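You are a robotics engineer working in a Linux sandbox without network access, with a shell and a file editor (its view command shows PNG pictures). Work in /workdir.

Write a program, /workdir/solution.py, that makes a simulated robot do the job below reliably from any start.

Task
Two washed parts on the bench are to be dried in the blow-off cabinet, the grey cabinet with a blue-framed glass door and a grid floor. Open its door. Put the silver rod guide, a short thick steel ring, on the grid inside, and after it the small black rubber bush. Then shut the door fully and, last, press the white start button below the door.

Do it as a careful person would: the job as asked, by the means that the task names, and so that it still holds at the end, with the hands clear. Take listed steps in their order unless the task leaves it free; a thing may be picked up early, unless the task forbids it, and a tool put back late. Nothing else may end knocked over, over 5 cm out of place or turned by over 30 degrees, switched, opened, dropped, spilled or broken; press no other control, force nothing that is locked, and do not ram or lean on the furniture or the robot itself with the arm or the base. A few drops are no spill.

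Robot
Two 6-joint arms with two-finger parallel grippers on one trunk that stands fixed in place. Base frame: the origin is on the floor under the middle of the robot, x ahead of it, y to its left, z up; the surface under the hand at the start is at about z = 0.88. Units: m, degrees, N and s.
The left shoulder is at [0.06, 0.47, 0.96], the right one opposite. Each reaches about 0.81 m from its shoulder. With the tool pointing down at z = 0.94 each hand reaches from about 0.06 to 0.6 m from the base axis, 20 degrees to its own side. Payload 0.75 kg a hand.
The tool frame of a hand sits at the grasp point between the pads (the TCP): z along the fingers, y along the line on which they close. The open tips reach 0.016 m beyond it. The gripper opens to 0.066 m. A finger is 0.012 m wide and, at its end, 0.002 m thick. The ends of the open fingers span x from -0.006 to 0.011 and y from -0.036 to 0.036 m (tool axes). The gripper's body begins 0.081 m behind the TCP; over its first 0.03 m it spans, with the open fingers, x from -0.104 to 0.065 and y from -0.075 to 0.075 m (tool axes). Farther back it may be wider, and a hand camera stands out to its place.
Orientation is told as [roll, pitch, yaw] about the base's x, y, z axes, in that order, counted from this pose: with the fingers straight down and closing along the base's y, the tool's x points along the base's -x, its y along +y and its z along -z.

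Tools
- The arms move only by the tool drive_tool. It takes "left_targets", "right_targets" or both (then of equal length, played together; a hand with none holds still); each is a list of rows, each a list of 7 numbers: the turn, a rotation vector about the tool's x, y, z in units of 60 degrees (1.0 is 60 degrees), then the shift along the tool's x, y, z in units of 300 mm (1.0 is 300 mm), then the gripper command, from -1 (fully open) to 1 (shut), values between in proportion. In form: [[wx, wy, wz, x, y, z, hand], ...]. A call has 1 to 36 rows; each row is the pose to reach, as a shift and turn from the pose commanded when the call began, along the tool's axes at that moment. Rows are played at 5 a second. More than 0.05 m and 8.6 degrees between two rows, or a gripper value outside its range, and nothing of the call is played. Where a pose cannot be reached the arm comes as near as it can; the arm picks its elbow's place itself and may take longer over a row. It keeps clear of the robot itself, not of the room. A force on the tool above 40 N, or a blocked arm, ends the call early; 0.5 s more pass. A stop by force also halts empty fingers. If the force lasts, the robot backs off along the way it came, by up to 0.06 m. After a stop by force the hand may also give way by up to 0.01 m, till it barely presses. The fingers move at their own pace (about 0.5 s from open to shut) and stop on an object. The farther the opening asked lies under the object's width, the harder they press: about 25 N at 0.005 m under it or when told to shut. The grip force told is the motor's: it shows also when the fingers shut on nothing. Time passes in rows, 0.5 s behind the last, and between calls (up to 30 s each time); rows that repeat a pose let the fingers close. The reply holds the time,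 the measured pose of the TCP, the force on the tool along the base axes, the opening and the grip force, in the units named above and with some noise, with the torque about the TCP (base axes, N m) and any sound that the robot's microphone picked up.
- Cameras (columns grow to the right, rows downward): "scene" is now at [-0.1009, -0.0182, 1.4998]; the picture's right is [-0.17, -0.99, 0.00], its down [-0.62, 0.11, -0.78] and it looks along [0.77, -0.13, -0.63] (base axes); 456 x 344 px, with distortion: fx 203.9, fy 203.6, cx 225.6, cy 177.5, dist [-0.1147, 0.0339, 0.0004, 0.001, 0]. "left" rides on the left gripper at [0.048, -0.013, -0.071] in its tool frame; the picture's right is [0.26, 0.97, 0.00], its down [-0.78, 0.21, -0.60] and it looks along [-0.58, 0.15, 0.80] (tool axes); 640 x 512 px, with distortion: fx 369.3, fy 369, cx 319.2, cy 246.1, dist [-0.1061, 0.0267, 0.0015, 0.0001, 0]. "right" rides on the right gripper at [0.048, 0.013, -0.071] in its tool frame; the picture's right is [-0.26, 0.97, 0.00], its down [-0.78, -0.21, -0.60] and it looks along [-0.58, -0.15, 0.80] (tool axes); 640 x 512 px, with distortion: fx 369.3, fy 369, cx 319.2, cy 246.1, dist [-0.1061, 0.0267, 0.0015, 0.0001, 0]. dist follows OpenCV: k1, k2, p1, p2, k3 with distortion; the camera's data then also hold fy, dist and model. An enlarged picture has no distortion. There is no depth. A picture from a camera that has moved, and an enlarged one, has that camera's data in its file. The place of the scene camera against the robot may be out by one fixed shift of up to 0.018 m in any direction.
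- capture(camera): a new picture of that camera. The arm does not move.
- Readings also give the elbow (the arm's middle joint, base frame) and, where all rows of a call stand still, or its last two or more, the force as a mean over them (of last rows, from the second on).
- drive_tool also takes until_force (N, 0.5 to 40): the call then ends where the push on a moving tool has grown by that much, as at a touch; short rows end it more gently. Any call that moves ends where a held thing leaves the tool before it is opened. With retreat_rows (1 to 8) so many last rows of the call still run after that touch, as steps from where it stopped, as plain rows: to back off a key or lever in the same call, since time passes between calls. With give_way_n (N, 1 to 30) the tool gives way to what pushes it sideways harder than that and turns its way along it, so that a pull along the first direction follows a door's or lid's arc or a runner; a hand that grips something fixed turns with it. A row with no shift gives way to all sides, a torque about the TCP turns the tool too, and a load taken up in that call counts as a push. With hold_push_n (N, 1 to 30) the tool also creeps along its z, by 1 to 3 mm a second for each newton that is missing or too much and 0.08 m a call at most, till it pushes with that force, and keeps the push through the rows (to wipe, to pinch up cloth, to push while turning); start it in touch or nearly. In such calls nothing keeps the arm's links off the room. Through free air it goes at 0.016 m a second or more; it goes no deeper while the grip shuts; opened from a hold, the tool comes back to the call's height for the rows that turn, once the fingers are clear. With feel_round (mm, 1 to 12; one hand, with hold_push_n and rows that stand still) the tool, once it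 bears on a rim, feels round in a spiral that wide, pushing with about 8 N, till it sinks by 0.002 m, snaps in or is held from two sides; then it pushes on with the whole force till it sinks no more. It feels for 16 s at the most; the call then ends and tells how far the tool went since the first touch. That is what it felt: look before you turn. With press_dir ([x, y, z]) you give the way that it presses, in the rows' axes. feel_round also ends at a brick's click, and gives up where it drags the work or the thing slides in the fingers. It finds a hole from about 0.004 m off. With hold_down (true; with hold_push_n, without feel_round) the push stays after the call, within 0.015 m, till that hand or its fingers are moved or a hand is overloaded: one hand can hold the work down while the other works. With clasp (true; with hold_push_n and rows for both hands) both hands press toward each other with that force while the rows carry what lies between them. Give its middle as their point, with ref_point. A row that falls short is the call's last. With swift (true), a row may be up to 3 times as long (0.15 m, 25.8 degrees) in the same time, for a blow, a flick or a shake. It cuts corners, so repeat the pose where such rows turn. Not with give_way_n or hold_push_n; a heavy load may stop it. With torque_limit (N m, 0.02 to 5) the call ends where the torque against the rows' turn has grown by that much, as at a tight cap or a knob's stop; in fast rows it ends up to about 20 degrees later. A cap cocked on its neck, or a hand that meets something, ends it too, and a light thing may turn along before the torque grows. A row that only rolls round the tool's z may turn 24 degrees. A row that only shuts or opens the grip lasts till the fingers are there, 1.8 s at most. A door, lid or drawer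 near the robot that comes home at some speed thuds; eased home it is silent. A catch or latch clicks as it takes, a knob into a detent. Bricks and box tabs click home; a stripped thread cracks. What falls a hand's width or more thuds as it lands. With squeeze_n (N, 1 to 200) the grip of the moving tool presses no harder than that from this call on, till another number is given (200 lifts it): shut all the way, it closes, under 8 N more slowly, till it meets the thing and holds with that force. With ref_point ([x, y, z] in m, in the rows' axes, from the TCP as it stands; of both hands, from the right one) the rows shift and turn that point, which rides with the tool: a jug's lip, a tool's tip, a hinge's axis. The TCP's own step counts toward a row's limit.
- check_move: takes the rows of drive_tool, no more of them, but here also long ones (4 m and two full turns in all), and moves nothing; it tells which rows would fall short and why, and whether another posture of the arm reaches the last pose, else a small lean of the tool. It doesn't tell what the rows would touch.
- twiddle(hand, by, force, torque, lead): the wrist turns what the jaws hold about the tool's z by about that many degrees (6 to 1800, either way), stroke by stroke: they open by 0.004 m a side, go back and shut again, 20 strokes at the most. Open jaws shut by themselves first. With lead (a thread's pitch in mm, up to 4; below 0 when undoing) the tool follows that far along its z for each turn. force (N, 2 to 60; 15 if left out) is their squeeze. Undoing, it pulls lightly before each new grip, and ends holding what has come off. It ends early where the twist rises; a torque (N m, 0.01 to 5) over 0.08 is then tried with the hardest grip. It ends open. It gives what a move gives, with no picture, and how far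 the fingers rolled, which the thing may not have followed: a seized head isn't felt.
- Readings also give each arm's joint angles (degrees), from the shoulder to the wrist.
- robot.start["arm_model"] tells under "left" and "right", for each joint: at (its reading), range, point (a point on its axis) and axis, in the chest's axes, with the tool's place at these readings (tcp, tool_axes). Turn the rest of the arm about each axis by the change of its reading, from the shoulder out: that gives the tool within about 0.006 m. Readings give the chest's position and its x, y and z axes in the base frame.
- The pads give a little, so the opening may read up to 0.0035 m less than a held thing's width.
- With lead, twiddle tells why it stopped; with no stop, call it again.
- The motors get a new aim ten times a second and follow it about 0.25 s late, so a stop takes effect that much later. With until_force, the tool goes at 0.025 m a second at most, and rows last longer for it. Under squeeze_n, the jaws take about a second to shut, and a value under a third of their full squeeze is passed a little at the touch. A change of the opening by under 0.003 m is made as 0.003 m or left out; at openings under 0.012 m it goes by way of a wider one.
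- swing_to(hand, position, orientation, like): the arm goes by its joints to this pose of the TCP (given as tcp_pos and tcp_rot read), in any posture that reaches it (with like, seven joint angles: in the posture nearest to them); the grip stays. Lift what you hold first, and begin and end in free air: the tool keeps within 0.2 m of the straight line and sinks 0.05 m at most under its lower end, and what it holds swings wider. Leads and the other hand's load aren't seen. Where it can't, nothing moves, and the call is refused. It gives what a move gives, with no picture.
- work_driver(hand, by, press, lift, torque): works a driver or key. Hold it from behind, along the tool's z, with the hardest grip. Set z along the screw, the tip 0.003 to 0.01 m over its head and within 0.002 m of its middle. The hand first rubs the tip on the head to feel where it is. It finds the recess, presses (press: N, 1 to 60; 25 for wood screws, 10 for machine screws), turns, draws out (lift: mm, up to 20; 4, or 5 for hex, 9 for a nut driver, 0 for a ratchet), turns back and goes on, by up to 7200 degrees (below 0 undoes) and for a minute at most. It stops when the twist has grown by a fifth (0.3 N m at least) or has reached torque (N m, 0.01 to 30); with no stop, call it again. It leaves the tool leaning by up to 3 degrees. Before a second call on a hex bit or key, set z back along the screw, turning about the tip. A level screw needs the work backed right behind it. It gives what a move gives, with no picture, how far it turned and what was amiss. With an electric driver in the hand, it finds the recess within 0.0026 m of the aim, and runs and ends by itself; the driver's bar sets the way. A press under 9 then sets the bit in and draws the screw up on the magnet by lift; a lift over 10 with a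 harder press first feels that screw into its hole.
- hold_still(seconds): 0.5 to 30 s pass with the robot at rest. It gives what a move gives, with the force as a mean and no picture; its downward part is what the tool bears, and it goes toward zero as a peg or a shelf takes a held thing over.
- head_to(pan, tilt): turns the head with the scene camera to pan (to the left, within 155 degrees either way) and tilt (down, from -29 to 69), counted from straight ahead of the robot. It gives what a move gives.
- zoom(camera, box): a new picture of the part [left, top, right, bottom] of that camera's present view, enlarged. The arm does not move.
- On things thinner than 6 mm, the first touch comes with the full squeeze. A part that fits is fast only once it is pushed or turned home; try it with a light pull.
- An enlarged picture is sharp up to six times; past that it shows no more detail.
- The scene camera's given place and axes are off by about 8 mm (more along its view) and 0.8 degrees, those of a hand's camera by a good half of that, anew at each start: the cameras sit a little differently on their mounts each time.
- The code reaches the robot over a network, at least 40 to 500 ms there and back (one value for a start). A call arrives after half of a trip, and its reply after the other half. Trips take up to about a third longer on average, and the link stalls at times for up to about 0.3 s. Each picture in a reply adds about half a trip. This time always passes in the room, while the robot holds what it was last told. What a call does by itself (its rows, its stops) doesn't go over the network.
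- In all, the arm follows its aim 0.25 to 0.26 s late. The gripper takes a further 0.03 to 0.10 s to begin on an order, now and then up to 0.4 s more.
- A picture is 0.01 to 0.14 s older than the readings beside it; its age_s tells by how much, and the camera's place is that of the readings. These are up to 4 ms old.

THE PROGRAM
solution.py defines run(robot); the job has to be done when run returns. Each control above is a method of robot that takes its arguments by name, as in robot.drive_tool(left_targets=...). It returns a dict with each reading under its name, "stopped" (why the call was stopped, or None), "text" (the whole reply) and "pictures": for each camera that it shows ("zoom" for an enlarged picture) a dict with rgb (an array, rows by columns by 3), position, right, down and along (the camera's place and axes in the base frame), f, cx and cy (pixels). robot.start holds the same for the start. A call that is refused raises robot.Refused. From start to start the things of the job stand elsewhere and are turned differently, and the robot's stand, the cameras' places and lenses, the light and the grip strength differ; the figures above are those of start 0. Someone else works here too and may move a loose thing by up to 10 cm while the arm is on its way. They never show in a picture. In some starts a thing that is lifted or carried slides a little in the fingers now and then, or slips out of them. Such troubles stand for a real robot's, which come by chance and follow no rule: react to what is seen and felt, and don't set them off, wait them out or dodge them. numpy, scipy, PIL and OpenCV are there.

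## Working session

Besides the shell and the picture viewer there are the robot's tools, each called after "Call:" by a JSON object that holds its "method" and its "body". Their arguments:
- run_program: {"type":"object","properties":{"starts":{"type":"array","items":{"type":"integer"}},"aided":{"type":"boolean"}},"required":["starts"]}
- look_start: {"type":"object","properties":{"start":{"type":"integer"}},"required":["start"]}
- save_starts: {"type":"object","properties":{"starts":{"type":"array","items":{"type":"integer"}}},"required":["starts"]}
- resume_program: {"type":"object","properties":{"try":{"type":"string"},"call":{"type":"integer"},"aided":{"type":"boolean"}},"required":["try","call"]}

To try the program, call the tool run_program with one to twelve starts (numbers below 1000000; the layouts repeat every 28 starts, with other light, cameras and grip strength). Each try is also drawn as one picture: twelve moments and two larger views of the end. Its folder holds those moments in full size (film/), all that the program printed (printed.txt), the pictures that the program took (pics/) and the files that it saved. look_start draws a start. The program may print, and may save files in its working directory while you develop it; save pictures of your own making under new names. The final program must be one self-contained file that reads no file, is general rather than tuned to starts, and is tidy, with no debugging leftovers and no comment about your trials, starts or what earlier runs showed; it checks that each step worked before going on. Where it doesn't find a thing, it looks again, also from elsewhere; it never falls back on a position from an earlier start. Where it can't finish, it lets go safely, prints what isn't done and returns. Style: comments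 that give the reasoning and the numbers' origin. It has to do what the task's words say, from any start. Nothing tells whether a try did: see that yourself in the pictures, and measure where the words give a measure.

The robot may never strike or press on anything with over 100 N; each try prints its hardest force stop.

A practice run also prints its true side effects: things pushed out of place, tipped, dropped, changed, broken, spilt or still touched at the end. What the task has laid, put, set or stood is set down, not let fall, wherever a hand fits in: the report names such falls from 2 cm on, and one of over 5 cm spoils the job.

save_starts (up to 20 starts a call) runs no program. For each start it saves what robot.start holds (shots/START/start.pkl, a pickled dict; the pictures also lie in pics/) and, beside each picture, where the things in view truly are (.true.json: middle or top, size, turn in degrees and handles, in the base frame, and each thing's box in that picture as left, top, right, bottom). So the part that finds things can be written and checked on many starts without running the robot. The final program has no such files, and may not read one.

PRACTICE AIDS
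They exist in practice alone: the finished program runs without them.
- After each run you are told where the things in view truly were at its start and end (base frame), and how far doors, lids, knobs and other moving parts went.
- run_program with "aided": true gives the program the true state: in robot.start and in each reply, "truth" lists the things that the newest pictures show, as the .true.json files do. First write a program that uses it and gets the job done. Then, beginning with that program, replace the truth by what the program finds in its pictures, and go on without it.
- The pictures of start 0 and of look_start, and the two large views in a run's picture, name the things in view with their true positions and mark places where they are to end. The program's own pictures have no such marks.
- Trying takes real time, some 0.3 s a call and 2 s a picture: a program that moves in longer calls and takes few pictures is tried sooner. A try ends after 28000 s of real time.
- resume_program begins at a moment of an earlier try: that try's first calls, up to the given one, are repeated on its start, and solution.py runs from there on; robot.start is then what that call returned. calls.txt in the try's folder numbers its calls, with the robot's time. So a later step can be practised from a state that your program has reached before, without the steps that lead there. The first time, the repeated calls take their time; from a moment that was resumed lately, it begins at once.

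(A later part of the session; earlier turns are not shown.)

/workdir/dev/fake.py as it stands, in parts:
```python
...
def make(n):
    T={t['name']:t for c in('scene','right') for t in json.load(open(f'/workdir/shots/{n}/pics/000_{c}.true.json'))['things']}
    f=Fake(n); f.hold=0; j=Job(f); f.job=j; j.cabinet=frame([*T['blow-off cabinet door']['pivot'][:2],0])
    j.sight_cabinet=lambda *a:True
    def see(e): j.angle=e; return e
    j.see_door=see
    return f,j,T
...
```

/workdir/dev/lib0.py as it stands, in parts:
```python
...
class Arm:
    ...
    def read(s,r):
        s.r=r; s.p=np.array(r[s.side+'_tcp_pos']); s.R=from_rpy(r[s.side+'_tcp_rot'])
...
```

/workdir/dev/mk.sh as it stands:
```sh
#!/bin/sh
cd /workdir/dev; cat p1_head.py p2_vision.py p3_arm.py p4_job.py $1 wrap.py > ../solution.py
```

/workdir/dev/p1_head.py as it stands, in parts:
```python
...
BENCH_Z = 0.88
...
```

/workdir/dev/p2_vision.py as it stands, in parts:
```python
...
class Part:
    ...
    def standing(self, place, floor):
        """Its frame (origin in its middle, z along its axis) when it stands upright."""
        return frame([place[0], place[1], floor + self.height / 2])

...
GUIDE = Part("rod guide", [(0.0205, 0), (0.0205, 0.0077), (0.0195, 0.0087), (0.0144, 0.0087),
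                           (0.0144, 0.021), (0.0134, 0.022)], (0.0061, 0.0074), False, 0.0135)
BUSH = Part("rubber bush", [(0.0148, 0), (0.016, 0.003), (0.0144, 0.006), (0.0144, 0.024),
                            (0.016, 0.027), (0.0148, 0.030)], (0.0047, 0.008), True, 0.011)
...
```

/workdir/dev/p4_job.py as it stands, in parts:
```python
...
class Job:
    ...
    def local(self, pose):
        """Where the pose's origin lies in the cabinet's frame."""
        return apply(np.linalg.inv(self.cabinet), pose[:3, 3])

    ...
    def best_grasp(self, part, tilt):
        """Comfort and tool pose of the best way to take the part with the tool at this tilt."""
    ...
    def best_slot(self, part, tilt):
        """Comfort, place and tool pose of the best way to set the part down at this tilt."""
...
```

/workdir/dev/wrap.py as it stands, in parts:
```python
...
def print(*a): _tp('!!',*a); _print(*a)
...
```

```bash
cd /workdir/dev && cat p5_run.py wrap.py fake.py fake2.py t13.py ld.py; ls ../runs
```

```text
def run(robot):
    job = Job(robot)
    steps = [("find the cabinet", job.find_cabinet), ("open the door", job.open_door),
             ("put the guide and the bush on the grid", job.load_cabinet),
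             ("shut the door", job.shut_door), ("press START", job.start_cycle)]
    for number, (_, step) in enumerate(steps):
        try:
            step()
        except (Failed, robot.Refused) as trouble:
            print(f"Stopped: {trouble}. Not done: {'; '.join(name for name, _ in steps[number:])}.")
            break
    else:
        print("Done: both parts are on the grid, the door is shut and the cabinet is running.")
        return
    if job.cabinet is not None:
        try:
            job.give_up()
        except (Failed, robot.Refused) as trouble:
            print(f"The hand stays where it is: {trouble}.")

# ---- development wrapper
import pickle as _pk, sys as _sys
np.set_printoptions(precision=4,suppress=True,linewidth=200)
_TRUTH={}; _LOG=[]; _JOB=[]; _TR=[]; _print=print
def _tp(*a): _TR.append(' '.join(map(str,a)))
def print(*a): _tp('!!',*a); _print(*a)
class _Spy:
    def __init__(s,r): s._r=r; s.start=r.start; s.Refused=r.Refused; s.n=0; s._t(r.start)
    def _t(s,r):
        for t in r.get('truth') or []: _TRUTH[t['name']]=t
    def __getattr__(s,name):
        f=getattr(s._r,name)
        def call(**kw):
            r=f(**kw); s.n+=1; s._t(r)
            fr=_sys._getframe(1); names=[]
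            while fr and len(names)<5: names.append(fr.f_code.co_name); fr=fr.f_back
            names='<'.join(n for n in names if n not in('play','run','_main','<module>','call','open_door','put_in','shut_door','load_cabinet','start_cycle','_run_code'))[:44]
            extra={a:b for a,b in r.items() if not a.startswith(('left_','right_','chest','head','time','text','pict','truth','stopped')) and a not in('taken','stops so far') and 'joints allow' not in a and 'cx and cy' not in a}
            if name=='drive_tool':
                k='left' if 'left_targets' in kw else 'right'; j=r[k+'_joint angles']; lag=''
                if _JOB:
                    a=getattr(_JOB[0],k); row=np.array(kw[k+'_targets'][-1]); c=a.command@frame(row[3:6]*.3,rotvec(row[:3]*60))
                    d=difference(frame(r[k+'_tcp_pos'],tool_axes(*r[k+'_tcp_rot'])),c); lag=f'lag {(d[:3]*1000).round().astype(int)} {np.linalg.norm(d[3:]):.1f}'
                _tp(f"#{s.n} {r['time_s']} {names} {k[0]}{len(kw[k+'_targets'])} p{np.round(r[k+'_tcp_pos'],3)} {lag} F{np.round(r[k+'_wrist_force']).astype(int)} o{r[k+'_opening']*1000:.1f} g{r[k+'_gripper_force']:.0f} J{np.round(j[:2]+j[3:]).astype(int)}",('STOP '+str(r['stopped'])) if r['stopped'] else '',extra or '')
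            elif name=='swing_to': _tp(f'#{s.n} swing_to',kw,r['right_tcp_pos'],r['right_tcp_rot'],r['right_joint angles'],r['stopped'])
            elif extra or r.get('stopped'): _tp(f'#{s.n}',name,extra,r.get('stopped'))
            for c,p in (r.get('pictures') or {}).items():
                J=_JOB[0] if _JOB else None
                _LOG.append(dict(n=s.n,who=names,cam=kw.get('camera'),pic=p,truth=dict(_TRUTH),state=J and dict(cabinet=J.cabinet,angle=J.angle,read=J.right.read,error=J.right.error.copy(),opening=J.right.opening,mount=J.mount,head_fix=J.head_fix,head_lift=J.head_lift,places={k.name:v for k,v in J.places.items()})))
            return r
        return call
def _trace(obj,name,fmt):
    f=getattr(obj,name) if not isinstance(obj,dict) else obj[name]
    def g(*a,**k):
        r=f(*a,**k); _tp('   >',name,fmt(r,*a,**k)); return r
    if isinstance(obj,dict): obj[name]=g
    else: setattr(obj,name,g)
def _err(e): return f'{(e[:3]*1000).round(1)} {e[3:].round(1)}'
def _door(): return _TRUTH.get('blow-off cabinet door',{}).get('now')
def _cab(c):
    p=_TRUTH.get('blow-off cabinet door',{}).get('pivot'); return f'{c[:2,3]} yaw {rotvec_of(c[:3,:3])[2]:.2f} true {p}'
def _rel(part,pose):
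    if pose is None: return 'none'
    J=_JOB[0]; q=apply(np.linalg.inv(J.cabinet),pose[:3,3]); t=_TRUTH.get('test bush' if part.dark else 'wet rod guide'); p=_TRUTH.get('blow-off cabinet door',{}).get('pivot')
    return f'{part.name} rel {q.round(4)} up {pose[2,2]:.2f}'+(f' off {((q-(np.array(t["centre"])-[p[0],p[1],0]))*1000).round(1)} tilt {t.get("tilt")}' if t and p else '')
_trace(globals(),'fit_cabinet',lambda r,*a:f'{_cab(r[0])} share {r[2]:.2f}')
_trace(globals(),'fit_mount',lambda r,v:f'{_err(difference(r[0],v.pose))} share {r[1]:.2f}')
_trace(globals(),'fit_door',lambda r,*a:f'{r[0]:.2f} share {r[1]:.2f} true {_door()}')
_trace(globals(),'fit_camera',lambda r,*a:f'{_err(difference(r[0]@np.linalg.inv(_JOB[0].mount),_JOB[0].right.read))} angle {r[1]:.1f} n {r[2]}/{r[3]}')
_trace(globals(),'match_part',lambda r,v,part,*a,**k:f'{_rel(part,r[1])} score {r[0]:.2f}')
_trace(globals(),'refine_part',lambda r,v,part,*a,**k:_rel(part,r))
_trace(Job,'lamps',lambda r,*a:r)
_init=Job.__init__
def _ji(s,r): _init(s,r); _JOB[:]=[s]
Job.__init__=_ji
_main=run
def run(robot):
    _TRUTH.clear(); _LOG.clear(); _JOB.clear(); _TR.clear()
    try: _main(_Spy(robot))
    finally: _pk.dump(_LOG,open('log.pkl','wb')); open('trace.txt','w').write('\n'.join(_TR)+'\n')
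# kinematic stand-in: checks reach and clearance of the planned moves offline
import pickle,json,sys,time
exec(''.join(open(f).read() for f in ('p1_head.py','p2_vision.py','p3_arm.py','p4_job.py')))
np.set_printoptions(precision=3,suppress=True,linewidth=200)
class Fake:
    class Refused(Exception): pass
    def __init__(s,n):
        s.start=pickle.load(open(f'/workdir/shots/{n}/start.pkl','rb')); s.r=dict(s.start); s.stats={}
    def drive_tool(s,**kw):
        k='left' if 'left_targets' in kw else 'right'; a=getattr(s.job,k); prev=a.command
        fr=sys._getframe(1); names=[]
        while fr and len(names)<4: names.append(fr.f_code.co_name); fr=fr.f_back
        key='<'.join(names[1:3])+':'+str(sys._getframe(3).f_lineno if names[2] in('settle',) else sys._getframe(2).f_lineno)
        for row in kw[k+'_targets']:
            row=np.array(row); c=a.command@frame(row[3:6]*.3,rotvec(row[:3]*60)); d=difference(c,prev); prev=c
            assert np.linalg.norm(d[:3])<=.05 and np.linalg.norm(d[3:])<=8.6,(key,d)
            q=a.posture(c); e=a.ease(q); cl=a.clearance(s.job.room(getattr(s,"held",None) or sys._getframe(3).f_locals.get("part") if names[2]=="place" else None),q) if q is not None and names[1]=='travel' else a.clearance(s.job.room(sys._getframe(3).f_locals.get('part'),GRID_Z),q) if q is not None and names[1:3]==['move','place'] else 1
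            st=s.stats.setdefault(key,[99,1,0,None]); st[2]+=1; st[1]=min(st[1],cl)
            if e<st[0]: st[0]=e; st[3]=q
        rpy=Rotation.from_matrix(c[:3,:3]@np.diag([-1,1,-1])).as_euler('xyz',degrees=True)
        s.r=dict(s.r,**{k+'_tcp_pos':c[:3,3],k+'_tcp_rot':rpy,k+'_opening':max((1-row[6])*.033,s.hold)}); return s.r
def make(n):
    T={t['name']:t for c in('scene','right') for t in json.load(open(f'/workdir/shots/{n}/pics/000_{c}.true.json'))['things']}
    f=Fake(n); f.hold=0; j=Job(f); f.job=j; j.cabinet=frame([*T['blow-off cabinet door']['pivot'][:2],0])
    j.sight_cabinet=lambda *a:True
    def see(e): j.angle=e; return e
    j.see_door=see
    return f,j,T
if __name__=='__main__':
  for n in map(int,sys.argv[1:]):
    f,j,T=make(n); t=time.time(); f.hold=.012; j.pull_handle(); f.hold=0; j.push_open(); j.shut_door(); print('start',n,j.cabinet[:2,3],round(time.time()-t,1))
    for k,(e,c,r,q) in f.stats.items():
        if e<15 or c<.022 or r>30: print('  ',k,'ease',round(e),'clear',round(c,3),'rows',r,q if q is None else q.round())
exec(open('fake.py').read().split("if __name__")[0])
for n in (map(int,sys.argv[1:]) if sys.argv[1:] else range(28)):
    f,j,T=make(n); t=time.time(); j.angle=92
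    j.sight_part=lambda *a:np.zeros(3); j.hand_view=lambda:None
    for p,nm in ((GUIDE,'wet rod guide'),(BUSH,'test bush')): j.places[p]=p.standing(T[nm]['centre'],BENCH_Z)
    j.right.move(shifted(j.right.aim,[-0.06,0,0])); j.park(); f.stats={}
    def low(down): j.right.move(down)
    j.lower=low
    out=f'start {n} {j.cabinet[:2,3]}'
    try:
      for p in (GUIDE,BUSH):
        rel=j.local(j.places[p])[:2]; f.hold=.026
        j.pick(p); s=j.best_slot(p,j.tilt); g=j.best_grasp(p,j.tilt); yw=lambda P:np.degrees(np.arctan2(P[1,2],P[0,2]))
        path=j.right.plan(j.room(p),j.at_cabinet([-0.075,-0.27,1.035],j.tilt,25))
        out+=f' | {rel} t{j.tilt} g{g[0]:.2f} y{yw(g[1]):.0f} s{s[0]:.2f} {j.local(s[1])[:2]} y{yw(s[2]):.0f} mindx {min(j.local(q@frame(TIP))[0] for q in path):.3f}'
        j.place(p); f.hold=0; j.park()
      j.angle=0; j.press_start(.006)
    except Failed as e: out+=f' FAILED {e}'
    print(out,round(time.time()-t,1))
    for k,(e,c,r,q) in f.stats.items():
        if e<8 or c<.012: print('  ',k,'ease',round(e),'clear',round(c,3),'rows',r,q if q is None else q.round())
exec(open('fake.py').read().split("if __name__")[0])
names='bench plinth buttons rwall lwall roof nozzle door handle drill dhandle dbuttons salt glass platform post head part part'.split()
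def why(j,room,pose,op):
    a=j.right; q=a.posture(pose)
    if q is None: return 'unreachable'
    el,wr,p=a.links(q); sets=dict(body=apply(p,HAND_POINTS),fing=apply(p,finger_points(op)),link=np.vstack([np.linspace(el,wr,12),np.linspace(wr,backed(p,.14)[:3,3],4)]))
    out=[]
    for k,P in sets.items():
        local=P@room.inverses[:,:3,:3].transpose(0,2,1)+room.inverses[:,None,:3,3]
        o=np.maximum(room.ranges[:,None,:,0]-local,local-room.ranges[:,None,:,1]); d=np.linalg.norm(np.maximum(o,0),axis=2)+np.minimum(o.max(2),0)-(LINK_RADIUS if k=='link' else 0)
        b,i=np.unravel_index(d.argmin(),d.shape); out.append(f'{k}-{names[b]} {d.min()*1000:.0f} {apply(np.linalg.inv(p),P[i]).round(2) if k!="link" else i}')
    return f'ease {a.ease(q):.0f} bend {q[4]:.0f} '+'; '.join(out)
if __name__=='__main__':
  f,j,T=make(3); j.angle=92; j.places[GUIDE]=GUIDE.standing(apply(j.cabinet,[.085,-.22,0]),GRID_Z)
  for tilt in (41,53):
    s=j.best_slot(BUSH,tilt); b,o=j.way_in(s[2]); room=j.room(BUSH,GRID_Z); print(tilt,s[0])
    for p in (j.at_cabinet([-0.075,-0.27,1.035],tilt,25),b,nudged(b,difference(o,b)/2),o,s[2],shifted(b,[0,0,.035])): print('  ',why(j,room,p,.044))
  for n,part,nm in ((7,GUIDE,'wet rod guide'),(10,GUIDE,'wet rod guide'),(16,GUIDE,'wet rod guide'),(1,GUIDE,'wet rod guide'),(1,BUSH,'test bush'),(4,BUSH,'test bush')):
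    f,j,T=make(n); j.angle=92
    for p,k in ((GUIDE,'wet rod guide'),(BUSH,'test bush'))[part is BUSH:]: j.places[p]=p.standing(T[k]['centre'],BENCH_Z)
    print(n,nm,j.local(j.places[part]))
    for tilt in (41,47,53):
        c,g=j.best_grasp(part,tilt); room=j.room(part,BENCH_Z); print('  ',tilt,round(c,2),'yaw',round(np.degrees(np.arctan2(g[1,2],g[0,2]))),why(j,room,g,PICK_OPENING))
import pickle,json,sys,time
exec(''.join(open('/workdir/dev/'+f).read() for f in ('p1_head.py','p2_vision.py','p3_arm.py','p4_job.py')))
np.set_printoptions(precision=4,suppress=True,linewidth=200)
def log(run): return pickle.load(open(f'/workdir/runs/{run}/log.pkl','rb'))
def sview(e):
    v=View(e['pic']); s=e['state']
    if e['cam']=='scene': v.pose=frame(v.pose[:3,3]+s['head_lift'],v.pose[:3,:3]@s['head_fix'])
    elif s['mount'] is not None: v.pose=nudged(s['read'],s['error'])@s['mount']
    return v
def draw(v,pts,k=2,col=(255,0,0),im=None,r=1):
    if im is None: im=cv2.resize(np.clip(v.rgb,0,255).astype(np.uint8),None,fx=k,fy=k,interpolation=cv2.INTER_CUBIC)
    for p in v.project(pts): cv2.circle(im,(int((p[0]+.5)*k),int((p[1]+.5)*k)),r,col,-1)
    return im
def save(n,im): cv2.imwrite(n,im[...,::-1])
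003_start3
004_start8
005_start17
006_start0
007_start1
007_start3
007_start6
007_start7
```

```bash
cd /workdir/dev && cat > t14.py <<'EOF'
exec(open('t13.py').read().split("if __name__=='__main__':\n  f,j,T")[0])
for n in (1,4,5,7,10,13,16,23,27):
    f,j,T=make(n); j.angle=92
    for p,k in ((GUIDE,'wet rod guide'),(BUSH,'test bush')): j.places[p]=p.standing(T[k]['centre'],BENCH_Z)
    for part in (GUIDE,BUSH):
        row=[]
        for tilt in (33,37,41,45,47,49,53):
            row.append(f'{tilt}:{j.best_grasp(part,tilt)[0]:.2f}/{j.best_slot(part,tilt)[0]:.2f}')
        print(n,part.name,j.local(j.places[part])[:2],' '.join(row))
        j.places[part]=j.best_slot(part,45)[1]
EOF
python t14.py
```

```text
1 rod guide [-0.038 -0.573] 33:-0.13/-1.24 37:0.24/0.44 41:0.65/0.82 45:1.03/1.11 47:0.98/1.08 49:0.98/1.05 53:0.88/1.11
1 rubber bush [ 0.009 -0.463] 33:0.33/0.63 37:0.41/0.64 41:0.45/0.65 45:0.36/0.66 47:0.37/0.66 49:0.32/0.67 53:0.26/0.68
4 rod guide [-0.063 -0.461] 33:1.04/1.03 37:1.20/1.04 41:1.04/1.30 45:1.13/1.53 47:1.05/1.59 49:1.17/1.59 53:1.04/1.28
4 rubber bush [-0.04  -0.286] 33:0.84/1.07 37:0.99/1.03 41:1.00/1.13 45:1.01/1.14 47:1.01/1.14 49:1.02/1.15 53:0.99/1.15
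5 rod guide [-0.023 -0.451] 33:0.61/-1.26 37:0.96/0.44 41:0.86/0.81 45:0.86/1.11 47:0.86/1.08 49:0.87/1.05 53:0.79/1.11
5 rubber bush [-0.056 -0.355] 33:1.02/0.63 37:1.03/0.64 41:1.10/0.65 45:1.05/0.66 47:1.07/0.66 49:1.12/0.67 53:1.44/0.68
7 rod guide [-0.025 -0.413] 33:0.12/0.75 37:0.47/1.06 41:0.52/1.04 45:0.53/1.12 47:0.53/1.24 49:0.53/1.36 53:0.32/1.27
7 rubber bush [-0.138 -0.417] 33:1.02/1.12 37:1.03/1.17 41:1.02/1.22 45:1.06/1.23 47:1.02/1.24 49:1.15/1.24 53:1.09/1.24
10 rod guide [-0.023 -0.549] 33:-0.09/-1.24 37:0.16/0.44 41:0.45/0.82 45:0.62/1.11 47:0.66/1.08 49:0.61/1.05 53:0.32/1.11
10 rubber bush [-0.123 -0.464] 33:1.01/0.63 37:1.01/0.64 41:1.05/0.65 45:1.06/0.66 47:1.01/0.66 49:1.12/0.67 53:1.04/0.68
13 rod guide [-0.02  -0.461] 33:0.72/-1.25 37:0.83/0.44 41:0.80/0.81 45:0.80/1.11 47:0.76/1.08 49:0.76/1.05 53:0.59/1.11
13 rubber bush [-0.142 -0.406] 33:1.00/0.63 37:1.17/0.64 41:1.08/0.65 45:1.05/0.66 47:1.16/0.66 49:1.10/0.67 53:1.22/0.68
16 rod guide [-0.027 -0.628] 33:-0.63/-1.05 37:-0.22/0.52 41:0.19/0.88 45:0.50/1.16 47:0.50/1.11 49:0.40/1.06 53:0.32/1.14
16 rubber bush [-0.064 -0.406] 33:1.03/0.63 37:1.19/0.63 41:1.08/0.64 45:1.08/0.65 47:1.12/0.65 49:1.05/0.65 53:1.02/0.66
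23 rod guide [-0.013 -0.484] 33:0.95/-1.25 37:1.05/0.44 41:0.92/0.81 45:0.81/1.11 47:0.76/1.08 49:0.82/1.05 53:0.58/1.11
23 rubber bush [-0.085 -0.4  ] 33:1.02/0.63 37:1.18/0.64 41:1.07/0.65 45:1.08/0.66 47:1.10/0.66 49:1.15/0.67 53:1.17/0.68
27 rod guide [-0.032 -0.516] 33:0.98/-1.26 37:0.96/0.44 41:1.05/0.81 45:1.09/1.11 47:1.09/1.08 49:1.13/1.05 53:1.07/1.11
27 rubber bush [-0.029 -0.423] 33:0.37/0.63 37:0.74/0.64 41:1.04/0.65 45:1.05/0.66 47:1.05/0.66 49:1.06/0.67 53:0.95/0.68
```

```bash
cd /workdir/dev && ./mk.sh p5_run.py && python -c "import ast;ast.parse(open('/workdir/solution.py').read())" && echo ok
```

```text
ok
```

Call:
{"method": "run_program", "body": {"starts": [32,33,38,41,44,51], "aided": true}}

```text
start 32: the program ran to its end; ended at 231 s after 125 calls; force stops 0; side effects: none; picture: runs/008_start32/film.png
truly, at the start (base frame, m): blow-off cabinet door middle [0.483, -0.152, 1.162], turned to 0.0 degrees (shut 0.0, open 110.0); wet rod guide middle [0.412, -0.403, 0.891], turned 26.0 degrees; blow-off cabinet grid top [0.635, -0.15, 1.012], turned -90.0 degrees; test bush middle [0.435, -0.228, 0.895], turned 44.0 degrees; blow-off cabinet start button middle [0.468, -0.105, 0.915], slid to -0.0 (shut 0.0, open 0.004); salt test coupon middle [0.445, 0.34, 0.921], turned -90.0 degrees; salt spray chamber start button middle [0.37, 0.385, 0.83], slid to -0.0 (shut 0.0, open 0.004); venting drill guard door middle [0.484, -0.748, 1.264], turned to 0.0 degrees (shut 0.0, open 110.0); venting drill start button middle [0.468, -0.705, 0.915], slid to -0.0 (shut 0.0, open 0.004); salt spray chamber stop button middle [0.37, 0.295, 0.83], slid to -0.0 (shut 0.0, open 0.004); blow-off cabinet stop button middle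 [0.468, -0.195, 0.915], slid to -0.0 (shut 0.0, open 0.004); venting drill stop button middle [0.468, -0.795, 0.915], slid to -0.0 (shut 0.0, open 0.004)
truly, at the end (base frame, m): blow-off cabinet door middle [0.483, -0.152, 1.162], turned to -0.0 degrees (shut 0.0, open 110.0); wet rod guide middle [0.576, -0.129, 1.023], turned 72.0 degrees; blow-off cabinet grid top [0.635, -0.15, 1.012], turned -90.0 degrees; test bush middle [0.573, -0.21, 1.027], turned 25.0 degrees; blow-off cabinet start button middle [0.468, -0.105, 0.915], slid to -0.0 (shut 0.0, open 0.004); salt test coupon middle [0.445, 0.34, 0.921], turned -90.0 degrees; venting drill start button middle [0.468, -0.705, 0.915], slid to -0.0 (shut 0.0, open 0.004); salt spray chamber start button middle [0.37, 0.385, 0.83], slid to -0.0 (shut 0.0, open 0.004); blow-off cabinet stop button middle [0.468, -0.195, 0.915], slid to -0.0 (shut 0.0, open 0.004); venting drill guard door middle [0.484, -0.748, 1.264], turned to 0.0 degrees (shut 0.0, open 110.0); salt spray chamber stop button middle [0.37, 0.295, 0.83], slid to -0.0 (shut 0.0, open 0.004); venting drill stop button middle [0.468, -0.795, 0.915], slid to -0.0 (shut 0.0, open 0.004); air bench nuts drawer middle [0.526, -0.595, 0.747], slid to 0.0 (shut 0.0, open 0.352)
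truly, parts that move: blow-off cabinet door turns from 0 (shut) to 110 (open) degrees: 0 at the start, 0 to 92.9 on the way, -0 at the end; blow-off cabinet start button slides from 0 (shut) to 4 (open) mm: -0 at the start, -0 to 2.6 on the way, -0 at the end; salt spray chamber start button slides from 0 (shut) to 4 (open) mm: -0 at the start, -0 to -0 on the way, -0 at the end; venting drill guard door turns from 0 (shut) to 110 (open) degrees: 0 at the start, 0 to 0 on the way, 0 at the end; venting drill start button slides from 0 (shut) to 4 (open) mm: -0 at the start, -0 to -0 on the way, -0 at the end; salt spray chamber stop button slides from 0 (shut) to 4 (open) mm: -0 at the start, -0 to -0 on the way, -0 at the end; blow-off cabinet stop button slides from 0 (shut) to 4 (open) mm: -0 at the start, -0 to -0 on the way, -0 at the end; venting drill stop button slides from 0 (shut) to 4 (open) mm: -0 at the start, -0 to -0 on the way, -0 at the end
Done: both parts are on the grid, the door is shut and the cabinet is running.

start 33: the program ran to its end; ended at 234 s after 125 calls; force stops 0; side effects: none; picture: runs/008_start33/film.png
truly, at the start (base frame, m): blow-off cabinet door middle [0.483, -0.052, 1.162], turned to 0.0 degrees (shut 0.0, open 110.0); wet rod guide middle [0.452, -0.293, 0.891], turned 67.0 degrees; blow-off cabinet grid top [0.635, -0.05, 1.012], turned -90.0 degrees; test bush middle [0.419, -0.197, 0.895], turned 115.0 degrees; blow-off cabinet start button middle [0.468, -0.005, 0.915], slid to -0.0 (shut 0.0, open 0.004); venting drill guard door middle [0.484, -0.648, 1.264], turned to 0.0 degrees (shut 0.0, open 110.0); salt test coupon middle [0.445, 0.44, 0.921], turned -90.0 degrees; venting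 drill start button middle [0.468, -0.605, 0.915], slid to -0.0 (shut 0.0, open 0.004); salt spray chamber start button middle [0.37, 0.485, 0.83], slid to -0.0 (shut 0.0, open 0.004); salt spray chamber stop button middle [0.37, 0.395, 0.83], slid to -0.0 (shut 0.0, open 0.004); venting drill stop button middle [0.468, -0.695, 0.915], slid to -0.0 (shut 0.0, open 0.004); venting drill drill middle [0.645, -0.672, 1.08], turned to -0.0 degrees (shut 0.0, open 360.0)
truly, at the end (base frame, m): blow-off cabinet door middle [0.483, -0.052, 1.162], turned to -0.0 degrees (shut 0.0, open 110.0); wet rod guide middle [0.564, -0.062, 1.023], turned 64.0 degrees; blow-off cabinet grid top [0.635, -0.05, 1.012], turned -90.0 degrees; test bush middle [0.549, -0.126, 1.027], turned 113.0 degrees; blow-off cabinet start button middle [0.468, -0.005, 0.915], slid to -0.0 (shut 0.0, open 0.004); venting drill start button middle [0.468, -0.605, 0.915], slid to -0.0 (shut 0.0, open 0.004); salt test coupon middle [0.445, 0.44, 0.921], turned -90.0 degrees; venting drill guard door middle [0.484, -0.648, 1.264], turned to 0.0 degrees (shut 0.0, open 110.0); venting drill stop button middle [0.468, -0.695, 0.915], slid to -0.0 (shut 0.0, open 0.004); salt spray chamber start button middle [0.37, 0.485, 0.83], slid to -0.0 (shut 0.0, open 0.004); salt spray chamber stop button middle [0.37, 0.395, 0.83], slid to -0.0 (shut 0.0, open 0.004); venting drill drill middle [0.645, -0.672, 1.08], turned to -0.0 degrees (shut 0.0, open 360.0); air bench nuts drawer middle [0.526, -0.495, 0.747], slid to 0.0 (shut 0.0, open 0.352); venting drill drill slide middle [0.645, -0.754, 1.077], slid to 0.0 (shut 0.0, open 0.036); blow-off cabinet stop button middle [0.468, -0.095, 0.915], slid to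 -0.0 (shut 0.0, open 0.004)
truly, parts that move: blow-off cabinet door turns from 0 (shut) to 110 (open) degrees: 0 at the start, 0 to 93.1 on the way, -0 at the end; blow-off cabinet start button slides from 0 (shut) to 4 (open) mm: -0 at the start, -0 to 3.2 on the way, -0 at the end; venting drill guard door turns from 0 (shut) to 110 (open) degrees: 0 at the start, 0 to 0 on the way, 0 at the end; venting drill start button slides from 0 (shut) to 4 (open) mm: -0 at the start, -0 to -0 on the way, -0 at the end; salt spray chamber start button slides from 0 (shut) to 4 (open) mm: -0 at the start, -0 to -0 on the way, -0 at the end; salt spray chamber stop button slides from 0 (shut) to 4 (open) mm: -0 at the start, -0 to -0 on the way, -0 at the end; venting drill stop button slides from 0 (shut) to 4 (open) mm: -0 at the start, -0 to -0 on the way, -0 at the end; venting drill drill turns from 0 (shut) to 360 (open) degrees: -0 at the start, -0 to -0 on the way, -0 at the end
Done: both parts are on the grid, the door is shut and the cabinet is running.

start 38: the program ran to its end; ended at 328 s after 150 calls; force stops 0; side effects: none; picture: runs/008_start38/film.png
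truly, at the start (base frame, m): blow-off cabinet door middle [0.483, -0.052, 1.162], turned to 0.0 degrees (shut 0.0, open 110.0); wet rod guide middle [0.452, -0.391, 0.891], turned -33.0 degrees; blow-off cabinet grid top [0.635, -0.05, 1.012], turned -90.0 degrees; test bush middle [0.352, -0.306, 0.895], turned -63.0 degrees; blow-off cabinet start button middle [0.468, -0.005, 0.915], slid to -0.0 (shut 0.0, open 0.004); venting drill guard door middle [0.484, -0.648, 1.264], turned to 0.0 degrees (shut 0.0, open 110.0); salt test coupon middle [0.445, 0.44, 0.921], turned -90.0 degrees; venting drill start button middle [0.468, -0.605, 0.915], slid to -0.0 (shut 0.0, open 0.004); salt spray chamber start button middle [0.37, 0.485, 0.83], slid to -0.0 (shut 0.0, open 0.004); salt spray chamber stop button middle [0.37, 0.395, 0.83], slid to -0.0 (shut 0.0, open 0.004); venting drill stop button middle [0.468, -0.695, 0.915], slid to -0.0 (shut 0.0, open 0.004); venting drill drill middle [0.645, -0.672, 1.08], turned to -0.0 degrees (shut 0.0, open 360.0)
truly, at the end (base frame, m): blow-off cabinet door middle [0.483, -0.052, 1.162], turned to -0.0 degrees (shut 0.0, open 110.0); wet rod guide middle [0.561, -0.032, 1.023], turned 13.0 degrees; blow-off cabinet grid top [0.635, -0.05, 1.012], turned -90.0 degrees; test bush middle [0.557, -0.095, 1.027], turned -41.0 degrees; blow-off cabinet start button middle [0.468, -0.005, 0.915], slid to -0.0 (shut 0.0, open 0.004); venting drill start button middle [0.468, -0.605, 0.915], slid to -0.0 (shut 0.0, open 0.004); salt test coupon middle [0.445, 0.44, 0.921], turned -90.0 degrees; venting drill guard door middle [0.484, -0.648, 1.264], turned to 0.0 degrees (shut 0.0, open 110.0); venting drill stop button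 middle [0.468, -0.695, 0.915], slid to -0.0 (shut 0.0, open 0.004); salt spray chamber start button middle [0.37, 0.485, 0.83], slid to -0.0 (shut 0.0, open 0.004); salt spray chamber stop button middle [0.37, 0.395, 0.83], slid to -0.0 (shut 0.0, open 0.004); venting drill drill middle [0.645, -0.672, 1.08], turned to -0.0 degrees (shut 0.0, open 360.0); air bench nuts drawer middle [0.526, -0.495, 0.747], slid to 0.0 (shut 0.0, open 0.352); venting drill drill slide middle [0.645, -0.754, 1.077], slid to 0.0 (shut 0.0, open 0.036); blow-off cabinet stop button middle [0.468, -0.095, 0.915], slid to -0.0 (shut 0.0, open 0.004)
truly, parts that move: blow-off cabinet door turns from 0 (shut) to 110 (open) degrees: 0 at the start, 0 to 93.8 on the way, -0 at the end; blow-off cabinet start button slides from 0 (shut) to 4 (open) mm: -0 at the start, -0 to 2.8 on the way, -0 at the end; venting drill guard door turns from 0 (shut) to 110 (open) degrees: 0 at the start, 0 to 0 on the way, 0 at the end; venting drill start button slides from 0 (shut) to 4 (open) mm: -0 at the start, -0 to -0 on the way, -0 at the end; salt spray chamber start button slides from 0 (shut) to 4 (open) mm: -0 at the start, -0 to -0 on the way, -0 at the end; salt spray chamber stop button slides from 0 (shut) to 4 (open) mm: -0 at the start, -0 to -0 on the way, -0 at the end; venting drill stop button slides from 0 (shut) to 4 (open) mm: -0 at the start, -0 to -0 on the way, -0 at the end; venting drill drill turns from 0 (shut) to 360 (open) degrees: -0 at the start, -0 to -0 on the way, -0 at the end
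Done: both parts are on the grid, the door is shut and the cabinet is running.

start 41: the program ran to its end; ended at 285 s after 146 calls; force stops 0; side effects: none; picture: runs/008_start41/film.png
truly, at the start (base frame, m): blow-off cabinet door middle [0.483, -0.052, 1.162], turned to 0.0 degrees (shut 0.0, open 110.0); wet rod guide middle [0.455, -0.303, 0.891], turned 82.0 degrees; blow-off cabinet grid top [0.635, -0.05, 1.012], turned -90.0 degrees; test bush middle [0.333, -0.248, 0.895], turned -141.0 degrees; blow-off cabinet start button middle [0.468, -0.005, 0.915], slid to -0.0 (shut 0.0, open 0.004); venting drill guard door middle [0.484, -0.648, 1.264], turned to 0.0 degrees (shut 0.0, open 110.0); salt test coupon middle [0.445, 0.44, 0.921], turned -90.0 degrees; venting drill start button middle [0.468, -0.605, 0.915], slid to -0.0 (shut 0.0, open 0.004); salt spray chamber start button middle [0.37, 0.485, 0.83], slid to -0.0 (shut 0.0, open 0.004); salt spray chamber stop button middle [0.37, 0.395, 0.83], slid to -0.0 (shut 0.0, open 0.004); venting drill stop button middle [0.468, -0.695, 0.915], slid to -0.0 (shut 0.0, open 0.004); venting drill drill middle [0.645, -0.672, 1.08], turned to -0.0 degrees (shut 0.0, open 360.0)
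truly, at the end (base frame, m): blow-off cabinet door middle [0.483, -0.052, 1.162], turned to -0.0 degrees (shut 0.0, open 110.0); wet rod guide middle [0.564, -0.05, 1.023], turned 115.0 degrees; blow-off cabinet grid top [0.635, -0.05, 1.012], turned -90.0 degrees; test bush middle [0.561, -0.086, 1.027], turned -137.0 degrees; blow-off cabinet start button middle [0.468, -0.005, 0.915], slid to -0.0 (shut 0.0, open 0.004); venting drill start button middle [0.468, -0.605, 0.915], slid to -0.0 (shut 0.0, open 0.004); salt test coupon middle [0.445, 0.44, 0.921], turned -90.0 degrees; venting drill guard door middle [0.484, -0.648, 1.264], turned to 0.0 degrees (shut 0.0, open 110.0); venting drill stop button middle [0.468, -0.695, 0.915], slid to -0.0 (shut 0.0, open 0.004); salt spray chamber start button middle [0.37, 0.485, 0.83], slid to -0.0 (shut 0.0, open 0.004); salt spray chamber stop button middle [0.37, 0.395, 0.83], slid to -0.0 (shut 0.0, open 0.004); venting drill drill middle [0.645, -0.672, 1.08], turned to -0.0 degrees (shut 0.0, open 360.0); air bench nuts drawer middle [0.526, -0.495, 0.747], slid to 0.0 (shut 0.0, open 0.352); venting drill drill slide middle [0.645, -0.754, 1.077], slid to 0.0 (shut 0.0, open 0.036)
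truly, parts that move: blow-off cabinet door turns from 0 (shut) to 110 (open) degrees: 0 at the start, 0 to 92.5 on the way, -0 at the end; blow-off cabinet start button slides from 0 (shut) to 4 (open) mm: -0 at the start, -0 to 3.4 on the way, -0 at the end; venting drill guard door turns from 0 (shut) to 110 (open) degrees: 0 at the start, 0 to 0 on the way, 0 at the end; venting drill start button slides from 0 (shut) to 4 (open) mm: -0 at the start, -0 to -0 on the way, -0 at the end; salt spray chamber start button slides from 0 (shut) to 4 (open) mm: -0 at the start, -0 to -0 on the way, -0 at the end; salt spray chamber stop button slides from 0 (shut) to 4 (open) mm: -0 at the start, -0 to -0 on the way, -0 at the end; venting drill stop button slides from 0 (shut) to 4 (open) mm: -0 at the start, -0 to -0 on the way, -0 at the end; venting drill drill turns from 0 (shut) to 360 (open) degrees: -0 at the start, -0 to -0 on the way, -0 at the end
Done: both parts are on the grid, the door is shut and the cabinet is running.

start 44: the program ran to its end; ended at 263 s after 141 calls; force stops 0; side effects: none; picture: runs/008_start44/film.png
truly, at the start (base frame, m): blow-off cabinet door middle [0.433, -0.002, 1.162], turned to 0.0 degrees (shut 0.0, open 110.0); wet rod guide middle [0.398, -0.42, 0.891], turned -34.0 degrees; blow-off cabinet grid top [0.585, 0.0, 1.012], turned -90.0 degrees; test bush middle [0.361, -0.198, 0.895], turned -49.0 degrees; blow-off cabinet start button middle [0.418, 0.045, 0.915], slid to -0.0 (shut 0.0, open 0.004); venting drill guard door middle [0.434, -0.598, 1.264], turned to 0.0 degrees (shut 0.0, open 110.0); salt test coupon middle [0.395, 0.49, 0.921], turned -90.0 degrees; venting drill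 start button middle [0.418, -0.555, 0.915], slid to -0.0 (shut 0.0, open 0.004); venting drill stop button middle [0.418, -0.645, 0.915], slid to -0.0 (shut 0.0, open 0.004); salt spray chamber stop button middle [0.32, 0.445, 0.83], slid to -0.0 (shut 0.0, open 0.004); salt spray chamber start button middle [0.32, 0.535, 0.83], slid to -0.0 (shut 0.0, open 0.004); venting drill drill middle [0.595, -0.622, 1.08], turned to -0.0 degrees (shut 0.0, open 360.0); venting drill drill slide middle [0.595, -0.704, 1.077], slid to 0.0 (shut 0.0, open 0.036); air bench nuts drawer middle [0.476, -0.445, 0.747], slid to 0.0 (shut 0.0, open 0.352); salt spray chamber test time dial middle [0.311, 0.49, 0.71], turned to 0.0 degrees (shut 0.0, open 120.0)
truly, at the end (base frame, m): blow-off cabinet door middle [0.433, -0.002, 1.162], turned to -0.0 degrees (shut 0.0, open 110.0); wet rod guide middle [0.511, -0.013, 1.023], turned 16.0 degrees; blow-off cabinet grid top [0.585, 0.0, 1.012], turned -90.0 degrees; test bush middle [0.506, -0.073, 1.027], turned -54.0 degrees; blow-off cabinet start button middle [0.418, 0.045, 0.915], slid to -0.0 (shut 0.0, open 0.004); salt test coupon middle [0.395, 0.49, 0.921], turned -90.0 degrees; venting drill start button middle [0.418, -0.555, 0.915], slid to -0.0 (shut 0.0, open 0.004); venting drill guard door middle [0.434, -0.598, 1.264], turned to 0.0 degrees (shut 0.0, open 110.0); venting drill stop button middle [0.418, -0.645, 0.915], slid to -0.0 (shut 0.0, open 0.004); salt spray chamber stop button middle [0.32, 0.445, 0.83], slid to -0.0 (shut 0.0, open 0.004); salt spray chamber start button middle [0.32, 0.535, 0.83], slid to -0.0 (shut 0.0, open 0.004); venting drill drill middle [0.595, -0.622, 1.08], turned to -0.0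 degrees (shut 0.0, open 360.0); air bench nuts drawer middle [0.476, -0.445, 0.747], slid to 0.0 (shut 0.0, open 0.352); venting drill drill slide middle [0.595, -0.704, 1.077], slid to 0.0 (shut 0.0, open 0.036); salt spray chamber test time dial middle [0.311, 0.49, 0.71], turned to 0.0 degrees (shut 0.0, open 120.0)
truly, parts that move: blow-off cabinet door turns from 0 (shut) to 110 (open) degrees: 0 at the start, 0 to 93.8 on the way, -0 at the end; blow-off cabinet start button slides from 0 (shut) to 4 (open) mm: -0 at the start, -0 to 3.3 on the way, -0 at the end; venting drill guard door turns from 0 (shut) to 110 (open) degrees: 0 at the start, 0 to 0 on the way, 0 at the end; venting drill start button slides from 0 (shut) to 4 (open) mm: -0 at the start, -0 to -0 on the way, -0 at the end; venting drill stop button slides from 0 (shut) to 4 (open) mm: -0 at the start, -0 to -0 on the way, -0 at the end; salt spray chamber stop button slides from 0 (shut) to 4 (open) mm: -0 at the start, -0 to -0 on the way, -0 at the end; salt spray chamber start button slides from 0 (shut) to 4 (open) mm: -0 at the start, -0 to -0 on the way, -0 at the end; venting drill drill turns from 0 (shut) to 360 (open) degrees: -0 at the start, -0 to -0 on the way, -0 at the end
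Trying again: the right arm was stopped on its way: stopped in row 8 (right hand): the held thing left the tool; the commanded pose is now the measured one
Done: both parts are on the grid, the door is shut and the cabinet is running.

start 51: the program ran to its end; ended at 190 s after 98 calls; force stops 4, the hardest at 46 N; side effects: none; picture: runs/008_start51/film.png
truly, at the start (base frame, m): blow-off cabinet door middle [0.483, -0.052, 1.162], turned to 0.0 degrees (shut 0.0, open 110.0); wet rod guide middle [0.462, -0.326, 0.891], turned 7.0 degrees; blow-off cabinet grid top [0.635, -0.05, 1.012], turned -90.0 degrees; test bush middle [0.39, -0.242, 0.895], turned 93.0 degrees; blow-off cabinet start button middle [0.468, -0.005, 0.915], slid to -0.0 (shut 0.0, open 0.004); venting drill guard door middle [0.484, -0.648, 1.264], turned to 0.0 degrees (shut 0.0, open 110.0); salt test coupon middle [0.445, 0.44, 0.921], turned -90.0 degrees; venting drill start button middle [0.468, -0.605, 0.915], slid to -0.0 (shut 0.0, open 0.004); salt spray chamber start button middle [0.37, 0.485, 0.83], slid to -0.0 (shut 0.0, open 0.004); salt spray chamber stop button middle [0.37, 0.395, 0.83], slid to -0.0 (shut 0.0, open 0.004); venting drill stop button middle [0.468, -0.695, 0.915], slid to -0.0 (shut 0.0, open 0.004); venting drill drill middle [0.645, -0.672, 1.08], turned to -0.0 degrees (shut 0.0, open 360.0)
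truly, at the end (base frame, m): blow-off cabinet door middle [0.265, 0.157, 1.162], turned to 92.0 degrees (shut 0.0, open 110.0); wet rod guide middle [0.563, -0.06, 1.023], turned 38.0 degrees; blow-off cabinet grid top [0.635, -0.05, 1.012], turned -90.0 degrees; test bush middle [0.39, -0.242, 0.895], turned 93.0 degrees; blow-off cabinet start button middle [0.468, -0.005, 0.915], slid to -0.0 (shut 0.0, open 0.004); blow-off cabinet stop button middle [0.468, -0.095, 0.915], slid to -0.0 (shut 0.0, open 0.004); salt test coupon middle [0.445, 0.44, 0.921], turned -90.0 degrees; salt spray chamber start button middle [0.37, 0.485, 0.83], slid to -0.0 (shut 0.0, open 0.004); salt spray chamber stop button middle [0.37, 0.395, 0.83], slid to -0.0 (shut 0.0, open 0.004); air bench hex keys drawer middle [0.524, -0.045, 0.723], slid to 0.0 (shut 0.0, open 0.352); venting drill start button middle [0.468, -0.605, 0.915], slid to -0.0 (shut 0.0, open 0.004); air bench nuts drawer middle [0.526, -0.495, 0.747], slid to 0.0 (shut 0.0, open 0.352); ear defenders middle [0.915, -0.33, 0.921], turned -90.0 degrees
truly, parts that move: blow-off cabinet door turns from 0 (shut) to 110 (open) degrees: 0 at the start, 0 to 92 on the way, 92 at the end; blow-off cabinet start button slides from 0 (shut) to 4 (open) mm: -0 at the start, -0 to -0 on the way, -0 at the end; venting drill guard door turns from 0 (shut) to 110 (open) degrees: 0 at the start, 0 to 0 on the way, 0 at the end; venting drill start button slides from 0 (shut) to 4 (open) mm: -0 at the start, -0 to -0 on the way, -0 at the end; salt spray chamber start button slides from 0 (shut) to 4 (open) mm: -0 at the start, -0 to -0 on the way, -0 at the end; salt spray chamber stop button slides from 0 (shut) to 4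 (open) mm: -0 at the start, -0 to -0 on the way, -0 at the end; venting drill stop button slides from 0 (shut) to 4 (open) mm: -0 at the start, -0 to -0 on the way, -0 at the end; venting drill drill turns from 0 (shut) to 360 (open) degrees: -0 at the start, -0 to -0 on the way, -0 at the end
Trying again: the rod guide seems to be 21 mm aside
Trying again: the fingers shut to 0 mm, not on the rod guide
Trying again: the hand met something on its way down to the rod guide
Stopped: the right arm was stopped on its way: stopped in row 4 (right hand): the force on the tool passed its limit at 40 N (the readings are from after the stop); the commanded pose is now the measured one. Not done: put the guide and the bush on the grid; shut the door; press START.
The hand stays where it is: the right arm was stopped on its way: stopped in row 5 (right hand): the force on the tool passed its limit at 41 N (the readings are from after the stop); the commanded pose is now the measured one.
```

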